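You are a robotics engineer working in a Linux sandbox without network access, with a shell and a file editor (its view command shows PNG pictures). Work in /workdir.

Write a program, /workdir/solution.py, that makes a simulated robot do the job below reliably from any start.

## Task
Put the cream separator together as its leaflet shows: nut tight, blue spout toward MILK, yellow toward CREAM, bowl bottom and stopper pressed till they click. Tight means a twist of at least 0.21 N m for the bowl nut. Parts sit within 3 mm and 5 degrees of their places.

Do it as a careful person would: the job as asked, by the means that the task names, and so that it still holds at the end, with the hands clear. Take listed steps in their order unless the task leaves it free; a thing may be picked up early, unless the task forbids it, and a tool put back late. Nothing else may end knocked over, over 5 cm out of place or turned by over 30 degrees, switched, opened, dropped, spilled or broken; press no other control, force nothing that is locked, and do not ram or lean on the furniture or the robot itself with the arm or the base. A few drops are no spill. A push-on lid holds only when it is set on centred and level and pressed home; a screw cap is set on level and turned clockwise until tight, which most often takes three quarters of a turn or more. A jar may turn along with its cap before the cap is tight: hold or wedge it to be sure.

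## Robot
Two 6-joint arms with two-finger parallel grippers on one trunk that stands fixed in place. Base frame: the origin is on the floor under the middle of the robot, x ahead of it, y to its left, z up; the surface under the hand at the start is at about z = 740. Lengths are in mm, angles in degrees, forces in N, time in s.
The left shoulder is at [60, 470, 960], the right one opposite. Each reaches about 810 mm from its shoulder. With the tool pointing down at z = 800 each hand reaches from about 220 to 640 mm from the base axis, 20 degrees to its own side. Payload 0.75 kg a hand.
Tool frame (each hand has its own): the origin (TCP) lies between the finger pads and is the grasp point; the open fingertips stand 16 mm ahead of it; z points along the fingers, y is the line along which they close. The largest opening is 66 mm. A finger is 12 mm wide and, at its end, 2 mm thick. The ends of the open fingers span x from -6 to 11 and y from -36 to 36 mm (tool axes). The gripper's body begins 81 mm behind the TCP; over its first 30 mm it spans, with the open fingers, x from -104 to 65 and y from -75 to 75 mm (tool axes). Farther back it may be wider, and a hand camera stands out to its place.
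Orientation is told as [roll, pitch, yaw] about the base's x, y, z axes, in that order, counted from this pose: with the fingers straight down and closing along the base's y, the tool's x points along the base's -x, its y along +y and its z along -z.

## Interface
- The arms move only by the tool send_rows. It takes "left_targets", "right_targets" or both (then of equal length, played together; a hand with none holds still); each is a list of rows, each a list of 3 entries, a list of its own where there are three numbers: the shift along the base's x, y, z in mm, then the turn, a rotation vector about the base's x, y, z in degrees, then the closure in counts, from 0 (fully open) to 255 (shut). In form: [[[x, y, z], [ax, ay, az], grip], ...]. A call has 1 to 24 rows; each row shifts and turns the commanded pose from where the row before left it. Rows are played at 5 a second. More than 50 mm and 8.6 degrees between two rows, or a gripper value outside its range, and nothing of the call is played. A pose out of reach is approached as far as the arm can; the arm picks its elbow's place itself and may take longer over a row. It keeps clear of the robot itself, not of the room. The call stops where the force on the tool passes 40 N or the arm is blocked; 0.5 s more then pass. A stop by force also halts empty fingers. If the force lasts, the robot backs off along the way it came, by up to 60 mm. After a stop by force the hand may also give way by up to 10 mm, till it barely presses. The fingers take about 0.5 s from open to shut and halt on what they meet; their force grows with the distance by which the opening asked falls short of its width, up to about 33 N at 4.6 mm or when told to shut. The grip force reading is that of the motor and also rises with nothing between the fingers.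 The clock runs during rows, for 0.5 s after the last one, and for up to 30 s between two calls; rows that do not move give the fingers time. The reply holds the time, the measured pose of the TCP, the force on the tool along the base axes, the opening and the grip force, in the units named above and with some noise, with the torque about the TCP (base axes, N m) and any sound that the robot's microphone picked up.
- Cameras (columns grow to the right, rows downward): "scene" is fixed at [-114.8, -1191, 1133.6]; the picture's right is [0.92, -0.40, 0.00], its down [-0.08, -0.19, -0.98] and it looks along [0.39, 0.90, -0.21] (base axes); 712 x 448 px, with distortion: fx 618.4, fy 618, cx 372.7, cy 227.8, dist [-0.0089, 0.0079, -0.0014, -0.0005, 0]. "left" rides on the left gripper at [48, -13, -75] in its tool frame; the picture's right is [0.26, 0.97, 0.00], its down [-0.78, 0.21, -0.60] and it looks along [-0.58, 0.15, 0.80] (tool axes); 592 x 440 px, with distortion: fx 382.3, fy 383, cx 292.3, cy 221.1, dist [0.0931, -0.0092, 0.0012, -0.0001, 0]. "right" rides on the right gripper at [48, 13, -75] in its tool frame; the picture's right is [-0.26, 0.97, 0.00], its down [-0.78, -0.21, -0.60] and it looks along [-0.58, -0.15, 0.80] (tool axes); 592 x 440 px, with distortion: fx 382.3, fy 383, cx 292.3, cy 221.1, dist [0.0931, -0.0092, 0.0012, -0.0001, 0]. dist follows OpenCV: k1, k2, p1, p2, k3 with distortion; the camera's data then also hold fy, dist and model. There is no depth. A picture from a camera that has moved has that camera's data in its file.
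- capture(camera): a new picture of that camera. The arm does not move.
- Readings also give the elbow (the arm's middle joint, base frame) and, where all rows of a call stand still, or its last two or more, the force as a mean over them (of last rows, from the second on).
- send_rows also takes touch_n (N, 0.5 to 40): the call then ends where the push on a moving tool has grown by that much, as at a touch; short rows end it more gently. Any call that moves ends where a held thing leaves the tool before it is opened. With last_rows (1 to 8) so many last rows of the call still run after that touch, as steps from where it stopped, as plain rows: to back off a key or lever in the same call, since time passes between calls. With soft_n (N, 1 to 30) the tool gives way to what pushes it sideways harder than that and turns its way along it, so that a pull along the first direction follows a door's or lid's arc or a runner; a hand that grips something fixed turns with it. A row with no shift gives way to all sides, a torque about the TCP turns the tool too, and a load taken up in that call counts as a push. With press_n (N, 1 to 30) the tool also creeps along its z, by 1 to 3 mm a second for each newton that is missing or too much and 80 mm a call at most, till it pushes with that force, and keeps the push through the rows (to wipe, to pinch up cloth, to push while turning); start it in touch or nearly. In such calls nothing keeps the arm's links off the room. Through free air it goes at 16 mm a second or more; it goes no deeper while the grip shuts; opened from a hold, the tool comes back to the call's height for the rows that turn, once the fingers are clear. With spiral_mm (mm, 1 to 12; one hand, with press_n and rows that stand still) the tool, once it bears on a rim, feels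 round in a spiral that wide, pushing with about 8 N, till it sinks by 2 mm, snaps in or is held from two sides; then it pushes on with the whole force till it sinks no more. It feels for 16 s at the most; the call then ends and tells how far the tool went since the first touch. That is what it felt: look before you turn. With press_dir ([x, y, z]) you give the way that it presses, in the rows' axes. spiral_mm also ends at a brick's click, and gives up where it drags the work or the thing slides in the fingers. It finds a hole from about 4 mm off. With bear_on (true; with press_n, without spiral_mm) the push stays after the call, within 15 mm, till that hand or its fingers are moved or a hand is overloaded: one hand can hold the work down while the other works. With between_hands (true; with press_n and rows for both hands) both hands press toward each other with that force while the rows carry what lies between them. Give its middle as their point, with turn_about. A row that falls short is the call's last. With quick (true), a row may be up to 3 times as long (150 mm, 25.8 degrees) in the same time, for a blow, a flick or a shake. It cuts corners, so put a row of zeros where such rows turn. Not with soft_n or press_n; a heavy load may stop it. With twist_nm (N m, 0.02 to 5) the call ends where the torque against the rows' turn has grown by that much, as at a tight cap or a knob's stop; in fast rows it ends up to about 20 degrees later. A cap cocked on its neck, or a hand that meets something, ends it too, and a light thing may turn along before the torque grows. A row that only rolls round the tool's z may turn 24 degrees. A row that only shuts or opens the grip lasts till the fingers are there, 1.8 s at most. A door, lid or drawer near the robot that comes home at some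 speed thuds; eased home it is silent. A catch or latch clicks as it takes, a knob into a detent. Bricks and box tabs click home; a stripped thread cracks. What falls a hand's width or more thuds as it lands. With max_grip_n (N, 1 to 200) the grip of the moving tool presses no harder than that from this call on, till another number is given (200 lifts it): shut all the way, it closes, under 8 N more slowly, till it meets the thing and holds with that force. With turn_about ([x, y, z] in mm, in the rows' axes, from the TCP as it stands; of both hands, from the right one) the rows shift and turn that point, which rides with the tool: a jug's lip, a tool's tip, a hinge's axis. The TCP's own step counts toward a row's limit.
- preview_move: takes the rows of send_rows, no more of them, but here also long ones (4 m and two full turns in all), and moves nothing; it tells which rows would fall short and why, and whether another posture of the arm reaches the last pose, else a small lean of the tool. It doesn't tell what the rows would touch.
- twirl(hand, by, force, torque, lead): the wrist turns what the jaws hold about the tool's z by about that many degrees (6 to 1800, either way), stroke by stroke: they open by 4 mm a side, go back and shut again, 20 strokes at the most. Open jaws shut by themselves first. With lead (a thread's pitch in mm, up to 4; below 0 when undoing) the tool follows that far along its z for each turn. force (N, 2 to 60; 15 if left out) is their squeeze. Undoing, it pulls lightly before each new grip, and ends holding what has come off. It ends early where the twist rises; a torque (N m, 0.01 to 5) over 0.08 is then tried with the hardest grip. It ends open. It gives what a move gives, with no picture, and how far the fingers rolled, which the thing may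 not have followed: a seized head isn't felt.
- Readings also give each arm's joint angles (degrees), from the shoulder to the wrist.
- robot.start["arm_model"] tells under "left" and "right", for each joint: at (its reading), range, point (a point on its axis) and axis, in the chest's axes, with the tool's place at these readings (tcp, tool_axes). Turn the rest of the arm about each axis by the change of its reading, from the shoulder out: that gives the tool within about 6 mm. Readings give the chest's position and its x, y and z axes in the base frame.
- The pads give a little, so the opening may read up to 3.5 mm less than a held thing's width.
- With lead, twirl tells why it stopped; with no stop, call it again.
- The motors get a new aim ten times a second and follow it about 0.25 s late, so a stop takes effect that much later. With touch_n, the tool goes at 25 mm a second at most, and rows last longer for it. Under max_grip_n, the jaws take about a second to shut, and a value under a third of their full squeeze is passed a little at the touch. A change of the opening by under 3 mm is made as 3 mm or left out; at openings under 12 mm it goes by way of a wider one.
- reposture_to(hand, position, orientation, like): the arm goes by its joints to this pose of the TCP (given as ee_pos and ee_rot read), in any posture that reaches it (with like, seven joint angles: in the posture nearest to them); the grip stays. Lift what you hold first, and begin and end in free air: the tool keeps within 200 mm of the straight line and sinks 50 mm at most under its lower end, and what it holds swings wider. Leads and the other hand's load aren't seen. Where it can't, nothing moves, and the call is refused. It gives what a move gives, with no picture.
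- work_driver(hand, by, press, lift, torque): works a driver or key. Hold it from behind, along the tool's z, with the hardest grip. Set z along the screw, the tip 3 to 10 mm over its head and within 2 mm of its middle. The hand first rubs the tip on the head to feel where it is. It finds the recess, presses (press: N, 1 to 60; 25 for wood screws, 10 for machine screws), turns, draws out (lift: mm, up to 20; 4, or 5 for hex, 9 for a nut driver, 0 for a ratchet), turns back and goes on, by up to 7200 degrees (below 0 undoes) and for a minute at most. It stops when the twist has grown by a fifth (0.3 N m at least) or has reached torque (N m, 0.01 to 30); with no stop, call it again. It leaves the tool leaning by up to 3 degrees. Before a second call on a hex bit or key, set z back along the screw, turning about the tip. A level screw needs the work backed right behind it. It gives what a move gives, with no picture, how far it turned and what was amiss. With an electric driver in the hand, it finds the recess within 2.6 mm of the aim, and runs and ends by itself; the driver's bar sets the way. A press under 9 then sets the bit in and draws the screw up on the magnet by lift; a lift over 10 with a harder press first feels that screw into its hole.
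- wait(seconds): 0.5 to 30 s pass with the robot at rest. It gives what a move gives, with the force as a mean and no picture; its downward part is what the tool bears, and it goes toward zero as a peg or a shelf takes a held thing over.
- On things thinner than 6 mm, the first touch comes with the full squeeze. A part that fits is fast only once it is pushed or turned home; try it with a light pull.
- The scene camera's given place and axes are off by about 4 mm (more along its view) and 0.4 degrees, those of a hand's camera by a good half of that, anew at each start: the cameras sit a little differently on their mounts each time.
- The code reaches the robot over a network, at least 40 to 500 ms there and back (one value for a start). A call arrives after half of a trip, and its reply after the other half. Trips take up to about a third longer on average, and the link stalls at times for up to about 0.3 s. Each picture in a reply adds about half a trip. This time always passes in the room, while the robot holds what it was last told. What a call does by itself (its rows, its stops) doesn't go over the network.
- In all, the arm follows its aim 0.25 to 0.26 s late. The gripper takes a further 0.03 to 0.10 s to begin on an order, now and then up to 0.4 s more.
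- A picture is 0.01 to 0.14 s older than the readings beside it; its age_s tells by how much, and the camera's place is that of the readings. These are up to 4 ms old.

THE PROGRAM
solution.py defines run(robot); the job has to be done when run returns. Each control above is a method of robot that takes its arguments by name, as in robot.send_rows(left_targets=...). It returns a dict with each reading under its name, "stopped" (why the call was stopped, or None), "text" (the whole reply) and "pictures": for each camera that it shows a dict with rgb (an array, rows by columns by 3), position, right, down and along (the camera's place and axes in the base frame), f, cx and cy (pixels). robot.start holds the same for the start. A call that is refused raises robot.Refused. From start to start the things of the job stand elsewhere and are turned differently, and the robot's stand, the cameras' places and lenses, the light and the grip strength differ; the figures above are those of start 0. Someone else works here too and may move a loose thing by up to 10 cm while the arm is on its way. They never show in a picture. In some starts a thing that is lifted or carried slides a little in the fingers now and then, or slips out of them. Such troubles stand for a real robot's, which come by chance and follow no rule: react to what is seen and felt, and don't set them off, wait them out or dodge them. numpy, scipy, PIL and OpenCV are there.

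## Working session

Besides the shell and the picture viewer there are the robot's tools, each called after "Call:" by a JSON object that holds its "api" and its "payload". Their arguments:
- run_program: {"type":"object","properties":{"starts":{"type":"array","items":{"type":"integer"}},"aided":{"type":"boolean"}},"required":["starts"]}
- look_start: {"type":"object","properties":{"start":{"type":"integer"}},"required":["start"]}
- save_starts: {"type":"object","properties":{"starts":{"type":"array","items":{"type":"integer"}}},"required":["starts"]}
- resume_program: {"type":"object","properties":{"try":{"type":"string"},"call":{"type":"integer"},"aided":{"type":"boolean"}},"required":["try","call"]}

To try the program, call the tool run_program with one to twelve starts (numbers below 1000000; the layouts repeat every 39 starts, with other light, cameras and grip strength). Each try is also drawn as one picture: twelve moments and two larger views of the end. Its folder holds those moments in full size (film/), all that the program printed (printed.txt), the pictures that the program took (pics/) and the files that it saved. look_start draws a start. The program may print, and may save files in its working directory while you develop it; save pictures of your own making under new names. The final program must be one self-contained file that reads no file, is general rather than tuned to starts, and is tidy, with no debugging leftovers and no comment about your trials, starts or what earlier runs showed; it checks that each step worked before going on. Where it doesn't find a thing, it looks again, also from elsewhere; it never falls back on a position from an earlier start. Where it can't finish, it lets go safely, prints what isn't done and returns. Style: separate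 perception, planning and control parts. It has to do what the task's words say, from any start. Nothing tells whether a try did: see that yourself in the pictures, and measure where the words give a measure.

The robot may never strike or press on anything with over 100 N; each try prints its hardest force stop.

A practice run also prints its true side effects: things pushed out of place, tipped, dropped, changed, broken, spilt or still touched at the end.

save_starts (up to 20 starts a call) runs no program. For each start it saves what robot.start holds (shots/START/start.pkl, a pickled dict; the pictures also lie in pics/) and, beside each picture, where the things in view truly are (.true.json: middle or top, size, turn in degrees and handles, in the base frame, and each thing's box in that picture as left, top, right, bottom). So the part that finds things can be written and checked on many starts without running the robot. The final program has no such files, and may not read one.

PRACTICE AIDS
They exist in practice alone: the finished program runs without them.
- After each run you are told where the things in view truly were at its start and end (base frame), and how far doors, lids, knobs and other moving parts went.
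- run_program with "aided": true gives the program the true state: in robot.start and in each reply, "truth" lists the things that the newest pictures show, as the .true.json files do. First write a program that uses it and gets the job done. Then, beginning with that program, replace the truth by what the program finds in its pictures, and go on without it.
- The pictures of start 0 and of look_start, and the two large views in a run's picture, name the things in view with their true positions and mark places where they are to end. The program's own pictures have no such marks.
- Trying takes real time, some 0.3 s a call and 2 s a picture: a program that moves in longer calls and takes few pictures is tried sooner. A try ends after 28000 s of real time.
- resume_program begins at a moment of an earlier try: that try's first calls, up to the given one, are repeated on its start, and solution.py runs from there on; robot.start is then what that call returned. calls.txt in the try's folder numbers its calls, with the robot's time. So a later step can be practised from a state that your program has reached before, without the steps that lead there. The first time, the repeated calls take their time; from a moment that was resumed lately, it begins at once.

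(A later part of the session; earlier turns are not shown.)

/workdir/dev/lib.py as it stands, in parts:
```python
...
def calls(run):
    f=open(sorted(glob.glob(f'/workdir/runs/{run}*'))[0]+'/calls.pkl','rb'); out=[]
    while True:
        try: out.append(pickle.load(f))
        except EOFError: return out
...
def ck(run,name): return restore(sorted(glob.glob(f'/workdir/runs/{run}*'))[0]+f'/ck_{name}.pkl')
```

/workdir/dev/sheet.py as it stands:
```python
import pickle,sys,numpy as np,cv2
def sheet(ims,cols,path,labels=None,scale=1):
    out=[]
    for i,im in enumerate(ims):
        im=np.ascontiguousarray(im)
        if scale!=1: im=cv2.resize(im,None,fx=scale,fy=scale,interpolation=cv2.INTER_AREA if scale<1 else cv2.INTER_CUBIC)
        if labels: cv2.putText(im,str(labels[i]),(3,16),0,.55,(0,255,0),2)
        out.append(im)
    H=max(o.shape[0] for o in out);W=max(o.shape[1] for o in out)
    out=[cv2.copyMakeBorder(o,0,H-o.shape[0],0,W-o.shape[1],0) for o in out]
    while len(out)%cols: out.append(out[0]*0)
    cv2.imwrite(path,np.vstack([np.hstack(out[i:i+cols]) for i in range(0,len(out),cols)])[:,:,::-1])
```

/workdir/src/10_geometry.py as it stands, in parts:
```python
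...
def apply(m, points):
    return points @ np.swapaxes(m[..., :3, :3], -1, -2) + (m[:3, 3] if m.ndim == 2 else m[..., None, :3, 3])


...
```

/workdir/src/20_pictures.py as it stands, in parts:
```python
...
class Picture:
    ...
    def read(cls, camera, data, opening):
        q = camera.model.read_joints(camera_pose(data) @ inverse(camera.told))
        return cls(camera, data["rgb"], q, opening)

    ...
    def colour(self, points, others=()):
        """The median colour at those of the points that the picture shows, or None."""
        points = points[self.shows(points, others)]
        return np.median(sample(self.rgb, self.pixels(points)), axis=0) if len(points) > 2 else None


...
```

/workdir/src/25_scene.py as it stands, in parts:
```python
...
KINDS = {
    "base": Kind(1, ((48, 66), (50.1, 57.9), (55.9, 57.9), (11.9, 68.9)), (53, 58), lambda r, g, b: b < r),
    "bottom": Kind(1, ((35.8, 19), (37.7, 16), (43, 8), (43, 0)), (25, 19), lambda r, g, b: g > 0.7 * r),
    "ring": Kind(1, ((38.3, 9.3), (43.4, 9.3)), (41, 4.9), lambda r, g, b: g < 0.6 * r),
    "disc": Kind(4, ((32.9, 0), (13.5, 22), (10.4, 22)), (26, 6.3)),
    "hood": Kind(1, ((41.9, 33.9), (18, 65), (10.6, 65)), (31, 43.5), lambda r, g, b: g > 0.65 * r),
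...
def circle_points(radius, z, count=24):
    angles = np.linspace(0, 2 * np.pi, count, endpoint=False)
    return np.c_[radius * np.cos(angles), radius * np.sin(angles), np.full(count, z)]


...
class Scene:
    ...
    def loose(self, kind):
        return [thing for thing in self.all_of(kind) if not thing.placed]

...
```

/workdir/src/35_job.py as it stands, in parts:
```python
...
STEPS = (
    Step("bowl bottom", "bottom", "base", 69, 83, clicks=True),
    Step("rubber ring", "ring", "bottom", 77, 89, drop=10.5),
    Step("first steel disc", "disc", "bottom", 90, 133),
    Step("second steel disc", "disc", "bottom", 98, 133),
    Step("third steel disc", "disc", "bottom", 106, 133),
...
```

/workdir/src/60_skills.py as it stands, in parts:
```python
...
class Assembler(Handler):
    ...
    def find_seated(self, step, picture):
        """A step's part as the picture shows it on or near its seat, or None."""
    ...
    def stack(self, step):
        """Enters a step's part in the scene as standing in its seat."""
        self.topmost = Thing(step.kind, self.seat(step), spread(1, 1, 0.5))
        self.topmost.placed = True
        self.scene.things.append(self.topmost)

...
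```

```bash
cd /workdir; for s in 3 18 22 34; do echo "-- $s"; awk '/==== stopper/,/XXX/' runs/025_start$s/notes.txt | grep -E 'entry|\] in |seated|push|TROUBLE|heard' | cut -c1-110 | tail -14; done;  for s in 3 22; do echo "-- $s"; awk '/==== bowl bottom/,/==== rub/' runs/025_start$s/notes.txt | grep -E 'entry|\] in |seated|push|TROUBLE|heard' | cut -c1-110 | tail -14; done
```

```text
-- 3
[2181] entry miss=[ 0.64  0.27 -0.29  0.09 -0.15 -0.13] f=[-2.7  4.5 -1.5]
[2182] in miss=[ 0.92  0.5  -3.91  0.29  0.11 -0.17] f=[-2.9  4.1 -0.8]
[2183] in miss=[ 1.77  0.04  1.3   0.01 -0.2   0.3 ] f=[ 3.1 -4.8  1.9]
[2184] in miss=[ 1.24 -0.35  1.14 -0.29 -0.28 -0.07] f=[ 3.3 -4.6  1.4]
[2185] in miss=[ 1.34 -0.35  2.04 -0.3  -0.28 -0.08] f=[-2.1  5.9 -2.1]
[2192] seated support=0.57 share=0.50 off=[ 0.28 -0.22  1.23 -0.37 -0.19  0.  ]
[2199] push F=8 z=292.50 f=[ 2.3  1.8 13.5]
[2200] reply heard=snap
[2200] push F=14 z=291.45 f=[ 3.4  3.3 16.2]
[2205] seated support=0.67 share=0.63 off=[-1.47 -0.5   4.94  0.53 -0.44  0.  ]
-- 18
[1017] seated support=None share=None off=None
[1019] seated support=0.13 share=1.00 off=[ 0.77 -2.1   0.04 -4.78  4.33  0.  ]
[1021] seated support=0.26 share=0.91 off=[-1.74  0.02 -0.57 -0.99  2.6   0.  ]
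[1070] entry miss=[ 0.16 -0.72  0.44 -0.03 -0.24 -0.12] f=[1.1 0.8 0.7]
[1071] in miss=[-0.1   0.18  1.41 -0.11 -0.07  0.  ] f=[0.7 0.6 1.1]
[1072] in miss=[-0.59 -0.1  -2.08  0.11 -0.09  0.07] f=[0.3 0.6 0.8]
[1073] in miss=[ 0.41  0.79  2.01  0.2  -0.29  0.22] f=[-0.1 -0.9  3.6]
[1074] in miss=[ 1.04  0.94  1.93  0.32 -0.39 -0.11] f=[-0.8 -0.6  3.8]
[1075] in miss=[ 0.97  0.59  2.03  0.15 -0.32  0.14] f=[1.5 1.  7.6]
[1082] seated support=0.78 share=0.48 off=[ 1.29  1.46  1.4   0.01 -0.42  0.  ]
[1089] push F=8 z=292.50 f=[ 1.5  1.8 10.7]
[1090] reply heard=snap
[1090] push F=14 z=291.62 f=[ 3.1  5.  18.5]
[1095] seated support=0.75 share=0.67 off=[-1.05  0.29  3.92  0.26 -0.31  0.  ]
-- 22
[788] entry miss=[-0.32  0.65 -0.99  0.19  0.28  0.23] f=[-3.2  4.1 -1.5]
[789] in miss=[-0.05 -0.59 -0.69 -0.11  0.    0.35] f=[ 0.6 -0.7  2.5]
[790] in miss=[ 0.25 -1.16  2.54 -0.3  -0.08  0.31] f=[ 0.4 -0.1  0.5]
[791] in miss=[ 0.11 -1.36  0.66 -0.38  0.1   0.29] f=[0.9 0.  2.8]
[798] seated support=0.77 share=0.49 off=[-0.04 -2.    1.24 -0.12  0.06  0.  ]
[807] reply heard=snap
[807] push F=8 z=291.59 f=[ 4.6  4.6 12. ]
[812] seated support=0.67 share=0.62 off=[-0.86 -2.42  4.61  0.37 -0.44  0.  ]
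-- 34
[1511] entry miss=[ 0.09 -0.14  0.24 -0.06  0.13  0.08] f=[-3.  -2.2 -1.9]
[1512] in miss=[ 0.86 -0.78  1.3  -0.09 -0.03 -0.3 ] f=[1.1 0.7 1.5]
[1513] in miss=[ 0.99 -0.91 -0.32 -0.09 -0.03 -0.41] f=[0.9 1.2 1.4]
[1514] in miss=[ 0.96 -0.69  1.14  0.03  0.03  0.1 ] f=[-0.2 -0.8  2.7]
[1515] in miss=[ 2.1  -0.17  1.1   0.38 -0.16 -0.44] f=[-1.  -1.2  5.8]
[1516] in miss=[ 2.25 -0.36  1.11  0.17 -0.42 -0.4 ] f=[1.1 0.7 6.8]
[1523] seated support=0.73 share=0.50 off=[ 1.96 -0.05  2.12  1.55 -1.64  0.  ]
[1529] push F=8 z=292.84 f=[ 2.2  1.5 13. ]
[1530] reply heard=snap
[1530] push F=14 z=292.33 f=[ 3.8  2.1 16. ]
[1535] seated support=0.67 share=0.78 off=[-0.39 -2.07  4.86  0.25 -0.39  0.  ]
-- 3
[41] in miss=[ 2.23  1.28 -0.27  0.01 -0.38 -0.05] f=[-1.5  0.   1.3]
[66] in miss=[ 0.38 -0.19  0.64  0.06 -0.12 -0.01] f=[ 1.2 -1.7 11.2]
[90] entry miss=[ 0.29  0.13 -0.3  -0.01  0.1  -0.09] f=[ 0.3 -0.1 -1. ]
[91] in miss=[-0.09  0.45 -0.92  0.07  0.04 -0.05] f=[-0.4 -0.2 -0.6]
[92] in miss=[ 0.45  0.38  1.27  0.16 -0.16 -0.01] f=[1.1 0.5 1. ]
[93] in miss=[ 0.64  0.42  1.19  0.09 -0.24 -0.11] f=[0.4 1.  5.6]
[94] in miss=[ 0.8   0.59  1.18  0.17 -0.31 -0.11] f=[0.8 1.5 8.4]
[95] push F=8 z=70.05 f=[ 3.2  2.9 11.8]
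[96] push F=14 z=69.84 f=[ 2.6  2.8 15.7]
[97] push F=19 z=69.43 f=[-0.2  0.  18.1]
[98] push F=23 z=69.33 f=[ 2.2  1.6 20.2]
[99] reply heard=snap
[99] push F=27 z=68.00 f=[ 3.9  4.9 21.3]
[107] seated support=0.61 share=0.72 off=[-0.11  0.08  0.19 -0.01 -0.15  0.  ]
-- 22
[44] entry miss=[ 0.12  0.21  1.74  0.21 -0.06  0.02] f=[-4.4  5.8 -3.4]
[45] in miss=[-0.32 -0.22 -1.31 -0.07  0.29  0.14] f=[ 1.4 -2.5 -0.9]
[46] in miss=[ 0.35 -0.69  1.97 -0.21  0.12  0.13] f=[-0.2 -0.3  3.3]
[47] in miss=[ 0.95 -1.47  1.5  -0.32 -0.32  0.15] f=[-2.8  4.5  6.2]
[48] in miss=[ 0.88 -1.35  1.52 -0.4  -0.17  0.25] f=[-3.9  4.9  5.2]
[49] push F=8 z=69.75 f=[-1.6  3.7  9.3]
[50] push F=14 z=69.59 f=[ 0.9 -1.  14.1]
[51] push F=19 z=69.05 f=[ 1.4 -2.4 16.8]
[52] reply heard=snap
[52] push F=23 z=67.95 f=[  8.1 -11.   18.7]
[60] seated support=0.57 share=0.51 off=[ 0.28 -0.03  0.36 -0.02  0.07  0.  ]
```

```bash
cd /workdir/dev; cat > t34.py <<'E'
from lib import *
import re,collections
note=lambda *a,**k:0
R=collections.defaultdict(list)
for s in (1,3,8,13,18,22,25,34):
  run=f'025_start{s}'; notes=open(f'/workdir/runs/{run}/notes.txt').read(); C={c[0]:c for c in calls(run) if c[1]=='capture'}
  for k,step in enumerate(STEPS):
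    if '==== '+step.name+' \n' not in notes: continue
    w=ck(run,f'step{k}'); sec=notes.split('==== '+step.name+' \n')[1].split('====')[0]; w.stack(step)
    if k==7: R['table nut'].append(np.array([x.colour for x in w.scene.loose('nut')[0].sightings if x.colour is not None])[-1]) if w.scene.loose('nut') else 0
    for n,sup in re.findall(r'\[(\d+)\] seated support=(0\.\d+)',sec)[:10]:
        if float(sup)<.4: continue
        _,c,x,kk=C[int(n)]; p=Picture.read(w.cameras[x['camera']],kk['pic'],kk['state'][x['camera']+'_opening'])
        t=w.find_seated(step,p)
        if t is None: continue
        col=p.colour(apply(t.pose,circle_points(*KINDS[step.kind].paint)),[o for o in w.scene.things if o.placed and o is not w.topmost]+[t])
        if col is None: print(s,n,step.kind,'none'); continue
        if not KINDS[step.kind].colour(*col) or (step.kind=='nut' and col[2]/col[0]>.5): print(s,n,step.name,col)
        R[step.name].append(col)
for k,v in R.items():
    v=np.array(v); print(k,len(v),'b/r',np.percentile(v[:,2]/v[:,0],[0,10,50,90,100]),'g/r',np.percentile(v[:,1]/v[:,0],[0,50,100]))
E
export OMP_NUM_THREADS=1; python t34.py
```

```text
seated {'support': 0.5193511252158395, 'share': np.float64(0.6556053811659193), 'off': array([ 0.24, -0.04, -0.65,  0.  ,  0.  , -0.  ])}
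seated {'support': 0.6155198186229489, 'share': np.float64(0.40428790199081166), 'off': array([ 0.4 , -0.67,  5.91,  0.03, -0.05,  0.  ])}
seated {'support': 0.5591753834854348, 'share': np.float64(0.7614503816793893), 'off': array([-0.32, -0.4 ,  4.69,  0.05, -0.06,  0.  ])}
seated {'support': 0.613525369845732, 'share': np.float64(0.7140303842716711), 'off': array([-0.26, -0.18, -0.46, -0.  , -0.  ,  0.  ])}
seated {'support': 0.7536298209493473, 'share': np.float64(0.2442622950819672), 'off': array([ 0.54,  0.24, -0.28,  0.01,  0.01, -0.  ])}
seated {'support': 0.7167767378131283, 'share': np.float64(0.6821192052980133), 'off': array([-0.31, -0.27, -0.21, -0.  , -0.  ,  0.  ])}
seated {'support': 0.6993513034611986, 'share': np.float64(0.6689655172413793), 'off': array([-0.59, -0.41,  0.62, -0.  , -0.  ,  0.  ])}
seated {'support': 0.6581196424919837, 'share': np.float64(0.7164179104477612), 'off': array([-0.47, -0.67,  0.53, -0.  , -0.  ,  0.  ])}
seated {'support': 0.6904485125402674, 'share': np.float64(0.7770562770562771), 'off': array([-0.46, -0.81,  0.33, -0.  , -0.  ,  0.  ])}
seated {'support': 0.7593661904959254, 'share': np.float64(0.6693877551020408), 'off': array([-0.71, -0.37,  0.53, -0.  , -0.  ,  0.  ])}
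seated {'support': 0.5712047343315334, 'share': np.float64(0.9545454545454546), 'off': array([ 0.34,  0.33,  8.92,  0.02,  0.  , -0.  ])}
seated {'support': 0.47419500703156114, 'share': np.float64(0.8888888888888888), 'off': array([-0.  ,  0.19,  9.69, -0.01,  0.  ,  0.  ])}
seated {'support': 0.4716692823672665, 'share': np.float64(0.9055944055944056), 'off': array([-0.12, -0.2 ,  8.83, -0.01,  0.  ,  0.  ])}
seated {'support': 0.47670095985898586, 'share': np.float64(0.9017543859649123), 'off': array([-0.08, -0.15,  8.14, -0.01, -0.  ,  0.  ])}
seated {'support': 0.47389296913900264, 'share': np.float64(0.9154929577464789), 'off': array([ 0.15, -0.11,  7.17, -0.01, -0.  ,  0.  ])}
seated {'support': 0.46972262657291597, 'share': np.float64(0.903114186851211), 'off': array([-0.02,  0.04,  6.47, -0.01, -0.  ,  0.  ])}
seated {'support': 0.46428397706262775, 'share': np.float64(0.9181494661921709), 'off': array([-0.09,  0.1 ,  5.4 , -0.01, -0.  ,  0.  ])}
seated {'support': 0.46076798083223114, 'share': np.float64(0.9052631578947369), 'off': array([ 0.21,  0.23,  4.56, -0.  , -0.01,  0.  ])}
seated {'support': 0.45663694301030044, 'share': np.float64(0.916083916083916), 'off': array([ 0.17,  0.2 ,  3.62,  0.  , -0.01,  0.  ])}
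seated {'support': 0.46340044464153124, 'share': np.float64(0.8912280701754386), 'off': array([ 0.11,  0.34,  2.35,  0.  , -0.01,  0.  ])}
seated {'support': 0.5445670155508356, 'share': np.float64(0.33303411131059246), 'off': array([-2.7 ,  0.21, -3.25,  0.  ,  0.03, -0.  ])}
nozzle {'heading': np.float64(90.4125247001658)}
seated {'support': 0.7577789255612805, 'share': np.float64(0.7510504201680672), 'off': array([-0.27, -0.76,  0.08,  0.  ,  0.  , -0.  ])}
nozzle {'heading': np.float64(90.96503510454329)}
seated {'support': 0.6783430742975963, 'share': np.float64(0.3239795918367347), 'off': array([-0.29,  0.7 ,  0.35,  0.  , -0.  ,  0.  ])}
nozzle {'heading': np.float64(-84.07750592234895)}
seated {'support': 0.6925709432809425, 'share': np.float64(0.32764505119453924), 'off': array([-0.33,  0.89,  0.15,  0.  , -0.  ,  0.  ])}
nozzle {'heading': np.float64(-84.19491310023014)}
seated {'support': 0.7548638378313842, 'share': np.float64(0.3976945244956772), 'off': array([-0.75, -0.55,  0.32,  0.  ,  0.  , -0.  ])}
nozzle {'heading': np.float64(-81.78069108699965)}
seated {'support': 0.6857318567464565, 'share': np.float64(0.3524804177545692), 'off': array([-0.01,  2.04,  0.23,  0.01,  0.  , -0.  ])}
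nozzle {'heading': np.float64(-88.36462302109368)}
seated {'support': 0.7268579601909745, 'share': np.float64(0.8189448441247003), 'off': array([-0.48, -1.73,  0.16,  0.  , -0.  ,  0.  ])}
seated {'support': 0.7818183145762129, 'share': np.float64(0.7635658914728682), 'off': array([ 0.18,  0.35,  0.64,  0.01, -0.01,  0.  ])}
seated {'support': 0.7839340114770779, 'share': np.float64(0.5104011887072808), 'off': array([ 1.79,  1.2 ,  1.01,  0.  , -0.  ,  0.  ])}
seated {'support': 0.5641973572902982, 'share': np.float64(0.48936170212765956), 'off': array([ 0.31, -0.21,  1.18, -0.01, -0.  ,  0.  ])}
seated {'support': 0.6641640001197733, 'share': np.float64(0.6274509803921569), 'off': array([-1.5 , -0.51,  5.01,  0.01, -0.01,  0.  ])}
seated {'support': 0.6866316813679412, 'share': np.float64(0.6363636363636364), 'off': array([-0.11,  0.14, -0.32,  0.  , -0.  ,  0.  ])}
seated {'support': 0.8203809508356077, 'share': np.float64(0.5017241379310344), 'off': array([ 0.73,  0.25, -0.17,  0.01,  0.  , -0.  ])}
seated {'support': 0.6725832980003107, 'share': np.float64(0.6545454545454545), 'off': array([ 0.81,  0.19, -0.03, -0.  , -0.  ,  0.  ])}
seated {'support': 0.5748316751601571, 'share': np.float64(0.7522658610271903), 'off': array([ 0.11,  0.74, -6.64, -0.02, -0.01,  0.  ])}
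seated {'support': 0.6485039951557207, 'share': np.float64(0.7670807453416149), 'off': array([ 0.47,  0.12, -6.81,  0.01, -0.02,  0.  ])}
seated {'support': 0.5810338690235938, 'share': np.float64(0.6689655172413793), 'off': array([ 0.25, -0.68, -5.34, -0.02, -0.01,  0.  ])}
seated {'support': 0.6526024449187069, 'share': np.float64(0.7561728395061729), 'off': array([ 0.64,  0.31, -5.83,  0.04,  0.  , -0.  ])}
seated {'support': 0.6818516394809369, 'share': np.float64(0.7585139318885449), 'off': array([ 0.72,  0.28, -6.16,  0.03, -0.01,  0.  ])}
seated {'support': 0.6391719488807717, 'share': np.float64(0.7757575757575758), 'off': array([ 0.21, -0.12, -6.21, -0.01, -0.02,  0.  ])}
seated {'support': 0.515438219963092, 'share': np.float64(0.6320754716981132), 'off': array([ 0.23,  0.12, -6.15,  0.  , -0.03,  0.  ])}
seated {'support': 0.7800903780324405, 'share': np.float64(0.7625), 'off': array([ 0.29,  0.45, -7.63, -0.  ,  0.  ,  0.  ])}
seated {'support': 0.6758045966793528, 'share': np.float64(0.7515527950310559), 'off': array([ 0.41,  0.51, -7.56,  0.01,  0.  , -0.  ])}
seated {'support': 0.6232440412520197, 'share': np.float64(0.7907692307692308), 'off': array([-0.12, -0.29, -5.79, -0.01, -0.03,  0.  ])}
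seated {'support': 0.5620918013437132, 'share': np.float64(0.6681818181818182), 'off': array([-1.66,  0.74,  0.41, -0.  ,  0.  ,  0.  ])}
seated {'support': 0.8010240133936185, 'share': np.float64(0.2), 'off': array([-0.18, -0.59, -0.06,  0.  , -0.01,  0.  ])}
seated {'support': 0.6292358399331869, 'share': np.float64(0.6566820276497696), 'off': array([ 0.08, -1.02, -0.07,  0.  ,  0.  , -0.  ])}
seated {'support': 0.6967988620148589, 'share': np.float64(0.678082191780822), 'off': array([ 0.34,  0.  ,  0.22,  0.  , -0.  ,  0.  ])}
seated {'support': 0.6391843148447254, 'share': np.float64(0.6924882629107981), 'off': array([ 0.7 , -1.19,  0.45,  0.  ,  0.  , -0.  ])}
seated {'support': 0.709135578499633, 'share': np.float64(0.690744920993228), 'off': array([ 0.42, -1.48,  0.28,  0.  ,  0.  , -0.  ])}
seated {'support': 0.7080128148541627, 'share': np.float64(0.5599250936329588), 'off': array([ 0.05, -0.34,  0.43, -0.  ,  0.  ,  0.  ])}
seated {'support': 0.500891956631463, 'share': np.float64(1.0), 'off': array([ 0.54, -2.21,  9.3 , -0.02,  0.01,  0.  ])}
seated {'support': 0.5242361468251685, 'share': np.float64(1.0), 'off': array([ 1.07, -0.68,  9.28, -0.  , -0.01,  0.  ])}
seated {'support': 0.5483670398349691, 'share': np.float64(1.0), 'off': array([-0.61, -1.6 , 10.58, -0.  ,  0.01,  0.  ])}
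seated {'support': 0.5311127343355193, 'share': np.float64(1.0), 'off': array([ 0.53, -0.92,  8.68, -0.01, -0.01,  0.  ])}
seated {'support': 0.5254401549090717, 'share': np.float64(1.0), 'off': array([ 0.74, -0.54,  8.15,  0.01, -0.  ,  0.  ])}
seated {'support': 0.517775223871705, 'share': np.float64(1.0), 'off': array([-0.21, -1.07,  8.56, -0.  ,  0.01,  0.  ])}
seated {'support': 0.5258325805495347, 'share': np.float64(1.0), 'off': array([ 0.22, -0.84,  8.25, -0.  ,  0.01,  0.  ])}
seated {'support': 0.5113688782443192, 'share': np.float64(1.0), 'off': array([ 0.55, -1.16,  8.68, -0.01,  0.  ,  0.  ])}
seated {'support': 0.5128079192856404, 'share': np.float64(1.0), 'off': array([-0.11, -0.93,  6.31,  0.  ,  0.  , -0.  ])}
seated {'support': 0.4907654046744918, 'share': np.float64(1.0), 'off': array([ 0.81, -1.24,  6.22, -0.02, -0.01,  0.  ])}
seated {'support': 0.6997642089009278, 'share': np.float64(0.5663082437275986), 'off': array([-1.82, -1.93, -0.89,  0.  ,  0.01, -0.  ])}
nozzle {'heading': False}
seated {'support': 0.6889868658498733, 'share': np.float64(0.6662531017369727), 'off': array([-0.33, -0.28, -0.6 ,  0.  ,  0.  , -0.  ])}
nozzle {'heading': np.float64(94.81186643039688)}
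seated {'support': 0.6873996646044712, 'share': np.float64(0.6674937965260546), 'off': array([ 0.24, -0.02, -0.11, -0.  ,  0.  ,  0.  ])}
nozzle {'heading': np.float64(94.80425667871909)}
seated {'support': 0.588633250753101, 'share': np.float64(0.7255083179297597), 'off': array([ 0.2 , -0.22,  0.11,  0.  , -0.  ,  0.  ])}
seated {'support': 0.7575026421699921, 'share': np.float64(0.24666666666666667), 'off': array([ 0.24,  0.6 ,  0.53, -0.01,  0.  ,  0.  ])}
seated {'support': 0.6420103725099753, 'share': np.float64(0.6457399103139013), 'off': array([ 0.98, -0.38, -0.18, -0.  , -0.  ,  0.  ])}
seated {'support': 0.6827858560554263, 'share': np.float64(0.6923076923076923), 'off': array([ 0.72, -0.4 ,  0.28, -0.  , -0.01,  0.  ])}
seated {'support': 0.5782519819294697, 'share': np.float64(0.7311111111111112), 'off': array([ 0.88, -0.16,  0.49, -0.01, -0.  ,  0.  ])}
seated {'support': 0.696136441875072, 'share': np.float64(0.7760532150776053), 'off': array([ 0.55, -0.36,  0.37, -0.  , -0.  ,  0.  ])}
seated {'support': 0.7188994154816415, 'share': np.float64(0.6807228915662651), 'off': array([ 0.63, -0.03,  0.39, -0.  , -0.  ,  0.  ])}
seated {'support': 0.8020415268406802, 'share': np.float64(0.9272727272727272), 'off': array([ 2.16,  1.75,  7.35, -0.  ,  0.01,  0.  ])}
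18 441 bowl nut [240.52 229.03 195.19]
seated {'support': 0.6759620375530764, 'share': np.float64(0.9633507853403142), 'off': array([ 0.87,  0.42,  9.57,  0.  ,  0.  , -0.  ])}
seated {'support': 0.49395604662472686, 'share': np.float64(0.9591078066914498), 'off': array([ 0.32,  0.73,  9.7 , -0.01, -0.  ,  0.  ])}
seated {'support': 0.4783334379126075, 'share': np.float64(0.9553903345724907), 'off': array([ 0.19,  0.81,  8.95, -0.  ,  0.  ,  0.  ])}
seated {'support': 0.4885174796517095, 'share': np.float64(0.9446494464944649), 'off': array([ 0.08,  0.61,  8.18, -0.01,  0.  ,  0.  ])}
seated {'support': 0.490189591183948, 'share': np.float64(0.9442379182156134), 'off': array([ 0.18,  0.77,  7.06, -0.01,  0.  ,  0.  ])}
seated {'support': 0.5792857777536625, 'share': np.float64(0.3446691176470588), 'off': array([-1.13, -0.01, -1.99,  0.  ,  0.02, -0.  ])}
nozzle {'heading': np.float64(90.20126747835906)}
seated {'support': 0.6425115181557788, 'share': np.float64(0.3907745865970409), 'off': array([ 1.29, -0.05,  0.13,  0.  , -0.01,  0.  ])}
nozzle {'heading': np.float64(-87.45049415662442)}
seated {'support': 0.6891678393037435, 'share': np.float64(0.8501228501228502), 'off': array([-1.01, -0.43, -0.11,  0.  , -0.  ,  0.  ])}
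seated {'support': 0.6465259404688168, 'share': np.float64(1.0), 'off': array([ 2.54, -0.1 ,  0.49,  0.01, -0.  ,  0.  ])}
seated {'support': 0.790052403769136, 'share': np.float64(0.5457413249211357), 'off': array([ 1.25, -0.6 ,  0.94,  0.  , -0.  ,  0.  ])}
seated {'support': 0.7837950388770072, 'share': np.float64(0.48188405797101447), 'off': array([ 1.42,  1.5 ,  1.46,  0.  , -0.01,  0.  ])}
seated {'support': 0.748066125815679, 'share': np.float64(0.6683417085427136), 'off': array([-1.09,  0.25,  4.02,  0.  , -0.01,  0.  ])}
seated {'support': 0.5748208883376886, 'share': np.float64(0.5099904852521409), 'off': array([-0.93,  0.82,  0.6 ,  0.  ,  0.  , -0.  ])}
seated {'support': 0.7375475348577023, 'share': np.float64(0.2969230769230769), 'off': array([-0.85,  0.34,  5.73,  0.01, -0.04,  0.  ])}
seated {'support': 0.6801162303864718, 'share': np.float64(0.7628083491461101), 'off': array([-0.73,  0.13,  4.71, -0.02, -0.09,  0.  ])}
seated {'support': 0.8166329058142054, 'share': np.float64(0.17287630402384502), 'off': array([ 0.6 , -0.01, -1.23,  0.01, -0.01,  0.  ])}
seated {'support': 0.6512259232821114, 'share': np.float64(0.6681034482758621), 'off': array([-0.04, -0.06,  0.01, -0.  , -0.  ,  0.  ])}
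seated {'support': 0.6292270884787879, 'share': np.float64(0.6616702355460385), 'off': array([ 0.32, -0.33, -0.02, -0.  , -0.01,  0.  ])}
seated {'support': 0.5758667037489028, 'share': np.float64(0.6936170212765957), 'off': array([-0.26,  0.23,  0.49, -0.  ,  0.  ,  0.  ])}
seated {'support': 0.6723504466937982, 'share': np.float64(0.7096774193548387), 'off': array([-0.1 ,  0.11,  0.21, -0.  , -0.  ,  0.  ])}
seated {'support': 0.648609866974558, 'share': np.float64(0.5046554934823091), 'off': array([-0.34,  0.7 ,  0.02,  0.  , -0.  ,  0.  ])}
seated {'support': 0.5548990147153396, 'share': np.float64(0.9402985074626866), 'off': array([ 0.28,  0.15,  8.7 ,  0.02,  0.  , -0.  ])}
seated {'support': 0.4810968572203224, 'share': np.float64(0.9437086092715232), 'off': array([-0.12,  0.47,  9.95, -0.  ,  0.01,  0.  ])}
seated {'support': 0.47166875645268735, 'share': np.float64(0.9090909090909091), 'off': array([ 0.01,  0.38,  9.1 , -0.01,  0.01,  0.  ])}
seated {'support': 0.461624399523098, 'share': np.float64(0.9228187919463087), 'off': array([-0.65,  0.43,  7.9 , -0.01,  0.01,  0.  ])}
seated {'support': 0.4304449247152537, 'share': np.float64(0.9362416107382551), 'off': array([-0.05,  0.29,  7.26, -0.01,  0.01,  0.  ])}
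seated {'support': 0.45781972931111564, 'share': np.float64(0.9084745762711864), 'off': array([-0.12,  0.43,  6.47, -0.01,  0.  ,  0.  ])}
seated {'support': 0.453743277984969, 'share': np.float64(0.9362416107382551), 'off': array([-0.01,  0.38,  5.76, -0.01,  0.  ,  0.  ])}
seated {'support': 0.4507496163345561, 'share': np.float64(0.936026936026936), 'off': array([-0.2 ,  0.58,  4.59, -0.01,  0.  ,  0.  ])}
seated {'support': 0.4513815984534051, 'share': np.float64(0.9368770764119602), 'off': array([-0.03,  0.44,  3.93, -0.01, -0.  ,  0.  ])}
seated {'support': 0.4671012187952859, 'share': np.float64(0.912751677852349), 'off': array([-0.17,  0.45,  3.07, -0.01, -0.  ,  0.  ])}
seated {'support': 0.6501933849468885, 'share': np.float64(0.3118466898954704), 'off': array([-0.44, -0.17,  0.38, -0.  , -0.01,  0.  ])}
nozzle {'heading': np.float64(90.01326386962546)}
seated {'support': 0.7096105642468795, 'share': np.float64(0.3419732441471572), 'off': array([ 0.3 , -0.72, -0.17,  0.01,  0.  , -0.  ])}
nozzle {'heading': np.float64(-89.14771752257192)}
seated {'support': 0.7043467101352159, 'share': np.float64(0.826036866359447), 'off': array([-0.26,  0.72,  0.16, -0.  , -0.  ,  0.  ])}
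seated {'support': 0.7005614517386305, 'share': np.float64(0.7916666666666666), 'off': array([ 0.17,  1.8 ,  0.36,  0.  , -0.01,  0.  ])}
seated {'support': 0.7793636050929632, 'share': np.float64(0.5150829562594268), 'off': array([ 2.12,  2.11,  0.94,  0.01, -0.  ,  0.  ])}
seated {'support': 0.7807688001160917, 'share': np.float64(0.5179801071155318), 'off': array([ 2.02,  2.05,  0.62,  0.01, -0.  ,  0.  ])}
seated {'support': 0.7750490002768882, 'share': np.float64(0.5014992503748126), 'off': array([ 0.73,  2.14,  0.92,  0.01, -0.  ,  0.  ])}
seated {'support': 0.7700393802842329, 'share': np.float64(0.48736462093862815), 'off': array([-0.06, -1.96,  1.25, -0.  ,  0.  ,  0.  ])}
seated {'support': 0.6720788346084111, 'share': np.float64(0.6206896551724138), 'off': array([-0.88, -2.42,  4.71,  0.01, -0.01,  0.  ])}
seated {'support': 0.620650191389153, 'share': np.float64(0.7490636704119851), 'off': array([ 0.68,  0.19,  0.02,  0.  , -0.  ,  0.  ])}
seated {'support': 0.7429878289702136, 'share': np.float64(0.21788617886178863), 'off': array([-0.38,  0.12,  0.88, -0.01,  0.  ,  0.  ])}
seated {'support': 0.662413155960238, 'share': np.float64(0.6458797327394209), 'off': array([ 0.3 ,  0.79,  0.04, -0.  , -0.  ,  0.  ])}
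seated {'support': 0.660948554779632, 'share': np.float64(0.6645569620253164), 'off': array([ 0.27,  0.19,  0.23, -0.  , -0.01,  0.  ])}
seated {'support': 0.6530876721934419, 'share': np.float64(0.7061310782241015), 'off': array([ 0.6 ,  0.38,  0.32, -0.  , -0.  ,  0.  ])}
seated {'support': 0.621634294842434, 'share': np.float64(0.7537796976241901), 'off': array([-0.03,  0.47,  0.03, -0.01, -0.  ,  0.  ])}
seated {'support': 0.6672679332703257, 'share': np.float64(0.5009107468123861), 'off': array([ 0.52,  0.67,  0.49,  0.  , -0.  ,  0.  ])}
seated {'support': 0.5835053018185253, 'share': np.float64(1.0), 'off': array([ 0.69,  0.18,  9.24, -0.01, -0.  ,  0.  ])}
seated {'support': 0.491319113298156, 'share': np.float64(0.9446366782006921), 'off': array([-0.04, -0.16, 10.13, -0.  , -0.  ,  0.  ])}
seated {'support': 0.46865232747362395, 'share': np.float64(0.9370629370629371), 'off': array([-0.06, -0.03,  9.21, -0.  ,  0.01,  0.  ])}
seated {'support': 0.47238284254272084, 'share': np.float64(0.9403508771929825), 'off': array([-0.12,  0.09,  8.23, -0.  ,  0.01,  0.  ])}
seated {'support': 0.4568646260263824, 'share': np.float64(0.9397163120567376), 'off': array([ 0.11,  0.06,  7.46, -0.  , -0.  ,  0.  ])}
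seated {'support': 0.4455525714686768, 'share': np.float64(0.9403508771929825), 'off': array([-0.01,  0.19,  6.87, -0.  , -0.  ,  0.  ])}
seated {'support': 0.449382094784389, 'share': np.float64(0.9403508771929825), 'off': array([-0.49,  0.45,  5.79,  0.  ,  0.01, -0.  ])}
seated {'support': 0.4622478283372595, 'share': np.float64(0.9397163120567376), 'off': array([-0.06, -0.06,  4.77, -0.  ,  0.01,  0.  ])}
seated {'support': 0.46284905326547543, 'share': np.float64(0.9401408450704225), 'off': array([-0.23, -0.06,  3.97, -0.  ,  0.01,  0.  ])}
seated {'support': 0.4747025457970249, 'share': np.float64(0.9407665505226481), 'off': array([-0.01, -0.13,  3.06, -0.01, -0.  ,  0.  ])}
seated {'support': 0.5890831673018995, 'share': np.float64(0.7375954198473282), 'off': array([ 0.19,  0.47, -0.09,  0.  , -0.  ,  0.  ])}
seated {'support': 0.7084160732258967, 'share': np.float64(0.26108374384236455), 'off': array([-0.35, -0.09,  0.13,  0.01,  0.  , -0.  ])}
seated {'support': 0.6427909510329918, 'share': np.float64(0.6772727272727272), 'off': array([-0.28,  0.49, -0.32, -0.01, -0.  ,  0.  ])}
seated {'support': 0.6206787156345722, 'share': np.float64(0.676595744680851), 'off': array([ 0.39,  0.62,  0.49, -0.  , -0.01,  0.  ])}
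seated {'support': 0.6196612711853743, 'share': np.float64(0.7292576419213974), 'off': array([ 0.5 ,  0.38,  0.2 , -0.  , -0.  ,  0.  ])}
seated {'support': 0.6465614287665941, 'share': np.float64(0.7871396895787139), 'off': array([-0.36, -0.26,  0.08, -0.  , -0.  ,  0.  ])}
seated {'support': 0.7364341246041549, 'share': np.float64(0.6700819672131147), 'off': array([-0.02,  0.64,  0.25, -0.  , -0.  ,  0.  ])}
seated {'support': 0.6092077805884633, 'share': np.float64(0.9792746113989638), 'off': array([ 1.21,  0.63,  8.47,  0.  , -0.01,  0.  ])}
seated {'support': 0.4967843121438606, 'share': np.float64(0.9540636042402827), 'off': array([ 0.07,  0.57,  9.92,  0.  , -0.  ,  0.  ])}
seated {'support': 0.500683479302759, 'share': np.float64(0.9468085106382979), 'off': array([-0.03,  0.71,  8.82,  0.  ,  0.  , -0.  ])}
seated {'support': 0.508729931761056, 'share': np.float64(0.946236559139785), 'off': array([ 0.21,  0.65,  8.17,  0.  ,  0.  , -0.  ])}
seated {'support': 0.6635980758100599, 'share': np.float64(0.3256637168141593), 'off': array([ 0.07, -0.77, -0.28, -0.  , -0.01,  0.  ])}
nozzle {'heading': np.float64(92.24269394572497)}
seated {'support': 0.6836516189374184, 'share': np.float64(0.3773250664304694), 'off': array([-0.89,  1.95,  0.07,  0.01,  0.  , -0.  ])}
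nozzle {'heading': np.float64(-90.06837174303244)}
seated {'support': 0.6772598256461492, 'share': np.float64(0.8501228501228502), 'off': array([ 0.21, -0.37,  0.28, -0.  , -0.  ,  0.  ])}
seated {'support': 0.7706199710391726, 'share': np.float64(1.0), 'off': array([ 1.43, -0.45,  0.53,  0.  , -0.01,  0.  ])}
seated {'support': 0.7670222268833579, 'share': np.float64(0.5443131462333826), 'off': array([ 3.31,  1.62,  0.99,  0.  , -0.  ,  0.  ])}
seated {'support': 0.7720872156816553, 'share': np.float64(0.5435591958302308), 'off': array([ 3.19,  1.73,  1.  ,  0.  , -0.  ,  0.  ])}
seated {'support': 0.80330740049838, 'share': np.float64(0.5550351288056206), 'off': array([ 1.1 ,  0.25,  0.9 ,  0.  , -0.  ,  0.  ])}
seated {'support': 0.7346980279793903, 'share': np.float64(0.4929078014184397), 'off': array([ 1.74, -0.3 ,  2.22,  0.03, -0.03,  0.  ])}
seated {'support': 0.6654907915041777, 'share': np.float64(0.7821782178217822), 'off': array([-0.4 , -2.12,  4.86,  0.  , -0.01,  0.  ])}
bowl bottom 8 b/r [0.64 0.7  0.85 0.99 0.99] g/r [0.85 0.95 1.  ]
rubber ring 11 b/r [0.21 0.22 0.31 0.36 0.41] g/r [0.35 0.43 0.5 ]
first steel disc 7 b/r [0.67 0.67 0.7  0.76 0.8 ] g/r [0.84 0.89 0.93]
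second steel disc 16 b/r [0.64 0.69 0.74 0.77 0.8 ] g/r [0.84 0.9  0.93]
third steel disc 6 b/r [0.64 0.64 0.68 0.77 0.82] g/r [0.84 0.87 0.94]
brass disc 6 b/r [0.22 0.23 0.27 0.3  0.31] g/r [0.65 0.68 0.74]
bowl hood 6 b/r [0.69 0.7  0.72 0.77 0.8 ] g/r [0.87 0.89 0.94]
table nut 6 b/r [0.13 0.17 0.24 0.44 0.64] g/r [0.6  0.66 0.97]
bowl nut 50 b/r [0.18 0.2  0.24 0.3  0.81] g/r [0.64 0.71 0.95]
blue spout 7 b/r [1.44 1.47 1.5  1.67 1.68] g/r [1.23 1.29 1.36]
yellow spout 7 b/r [0.24 0.25 0.27 0.31 0.33] g/r [0.76 0.76 0.83]
float chamber 4 b/r [0.77 0.78 0.85 0.88 0.89] g/r [0.95 0.97 1.  ]
float 4 b/r [0.2  0.23 0.32 0.35 0.36] g/r [0.46 0.53 0.56]
milk can 8 b/r [0.8  0.8  0.83 0.9  0.9 ] g/r [0.94 0.96 0.99]
stopper 8 b/r [0.6  0.63 0.66 0.77 0.78] g/r [0.82 0.88 0.95]
```

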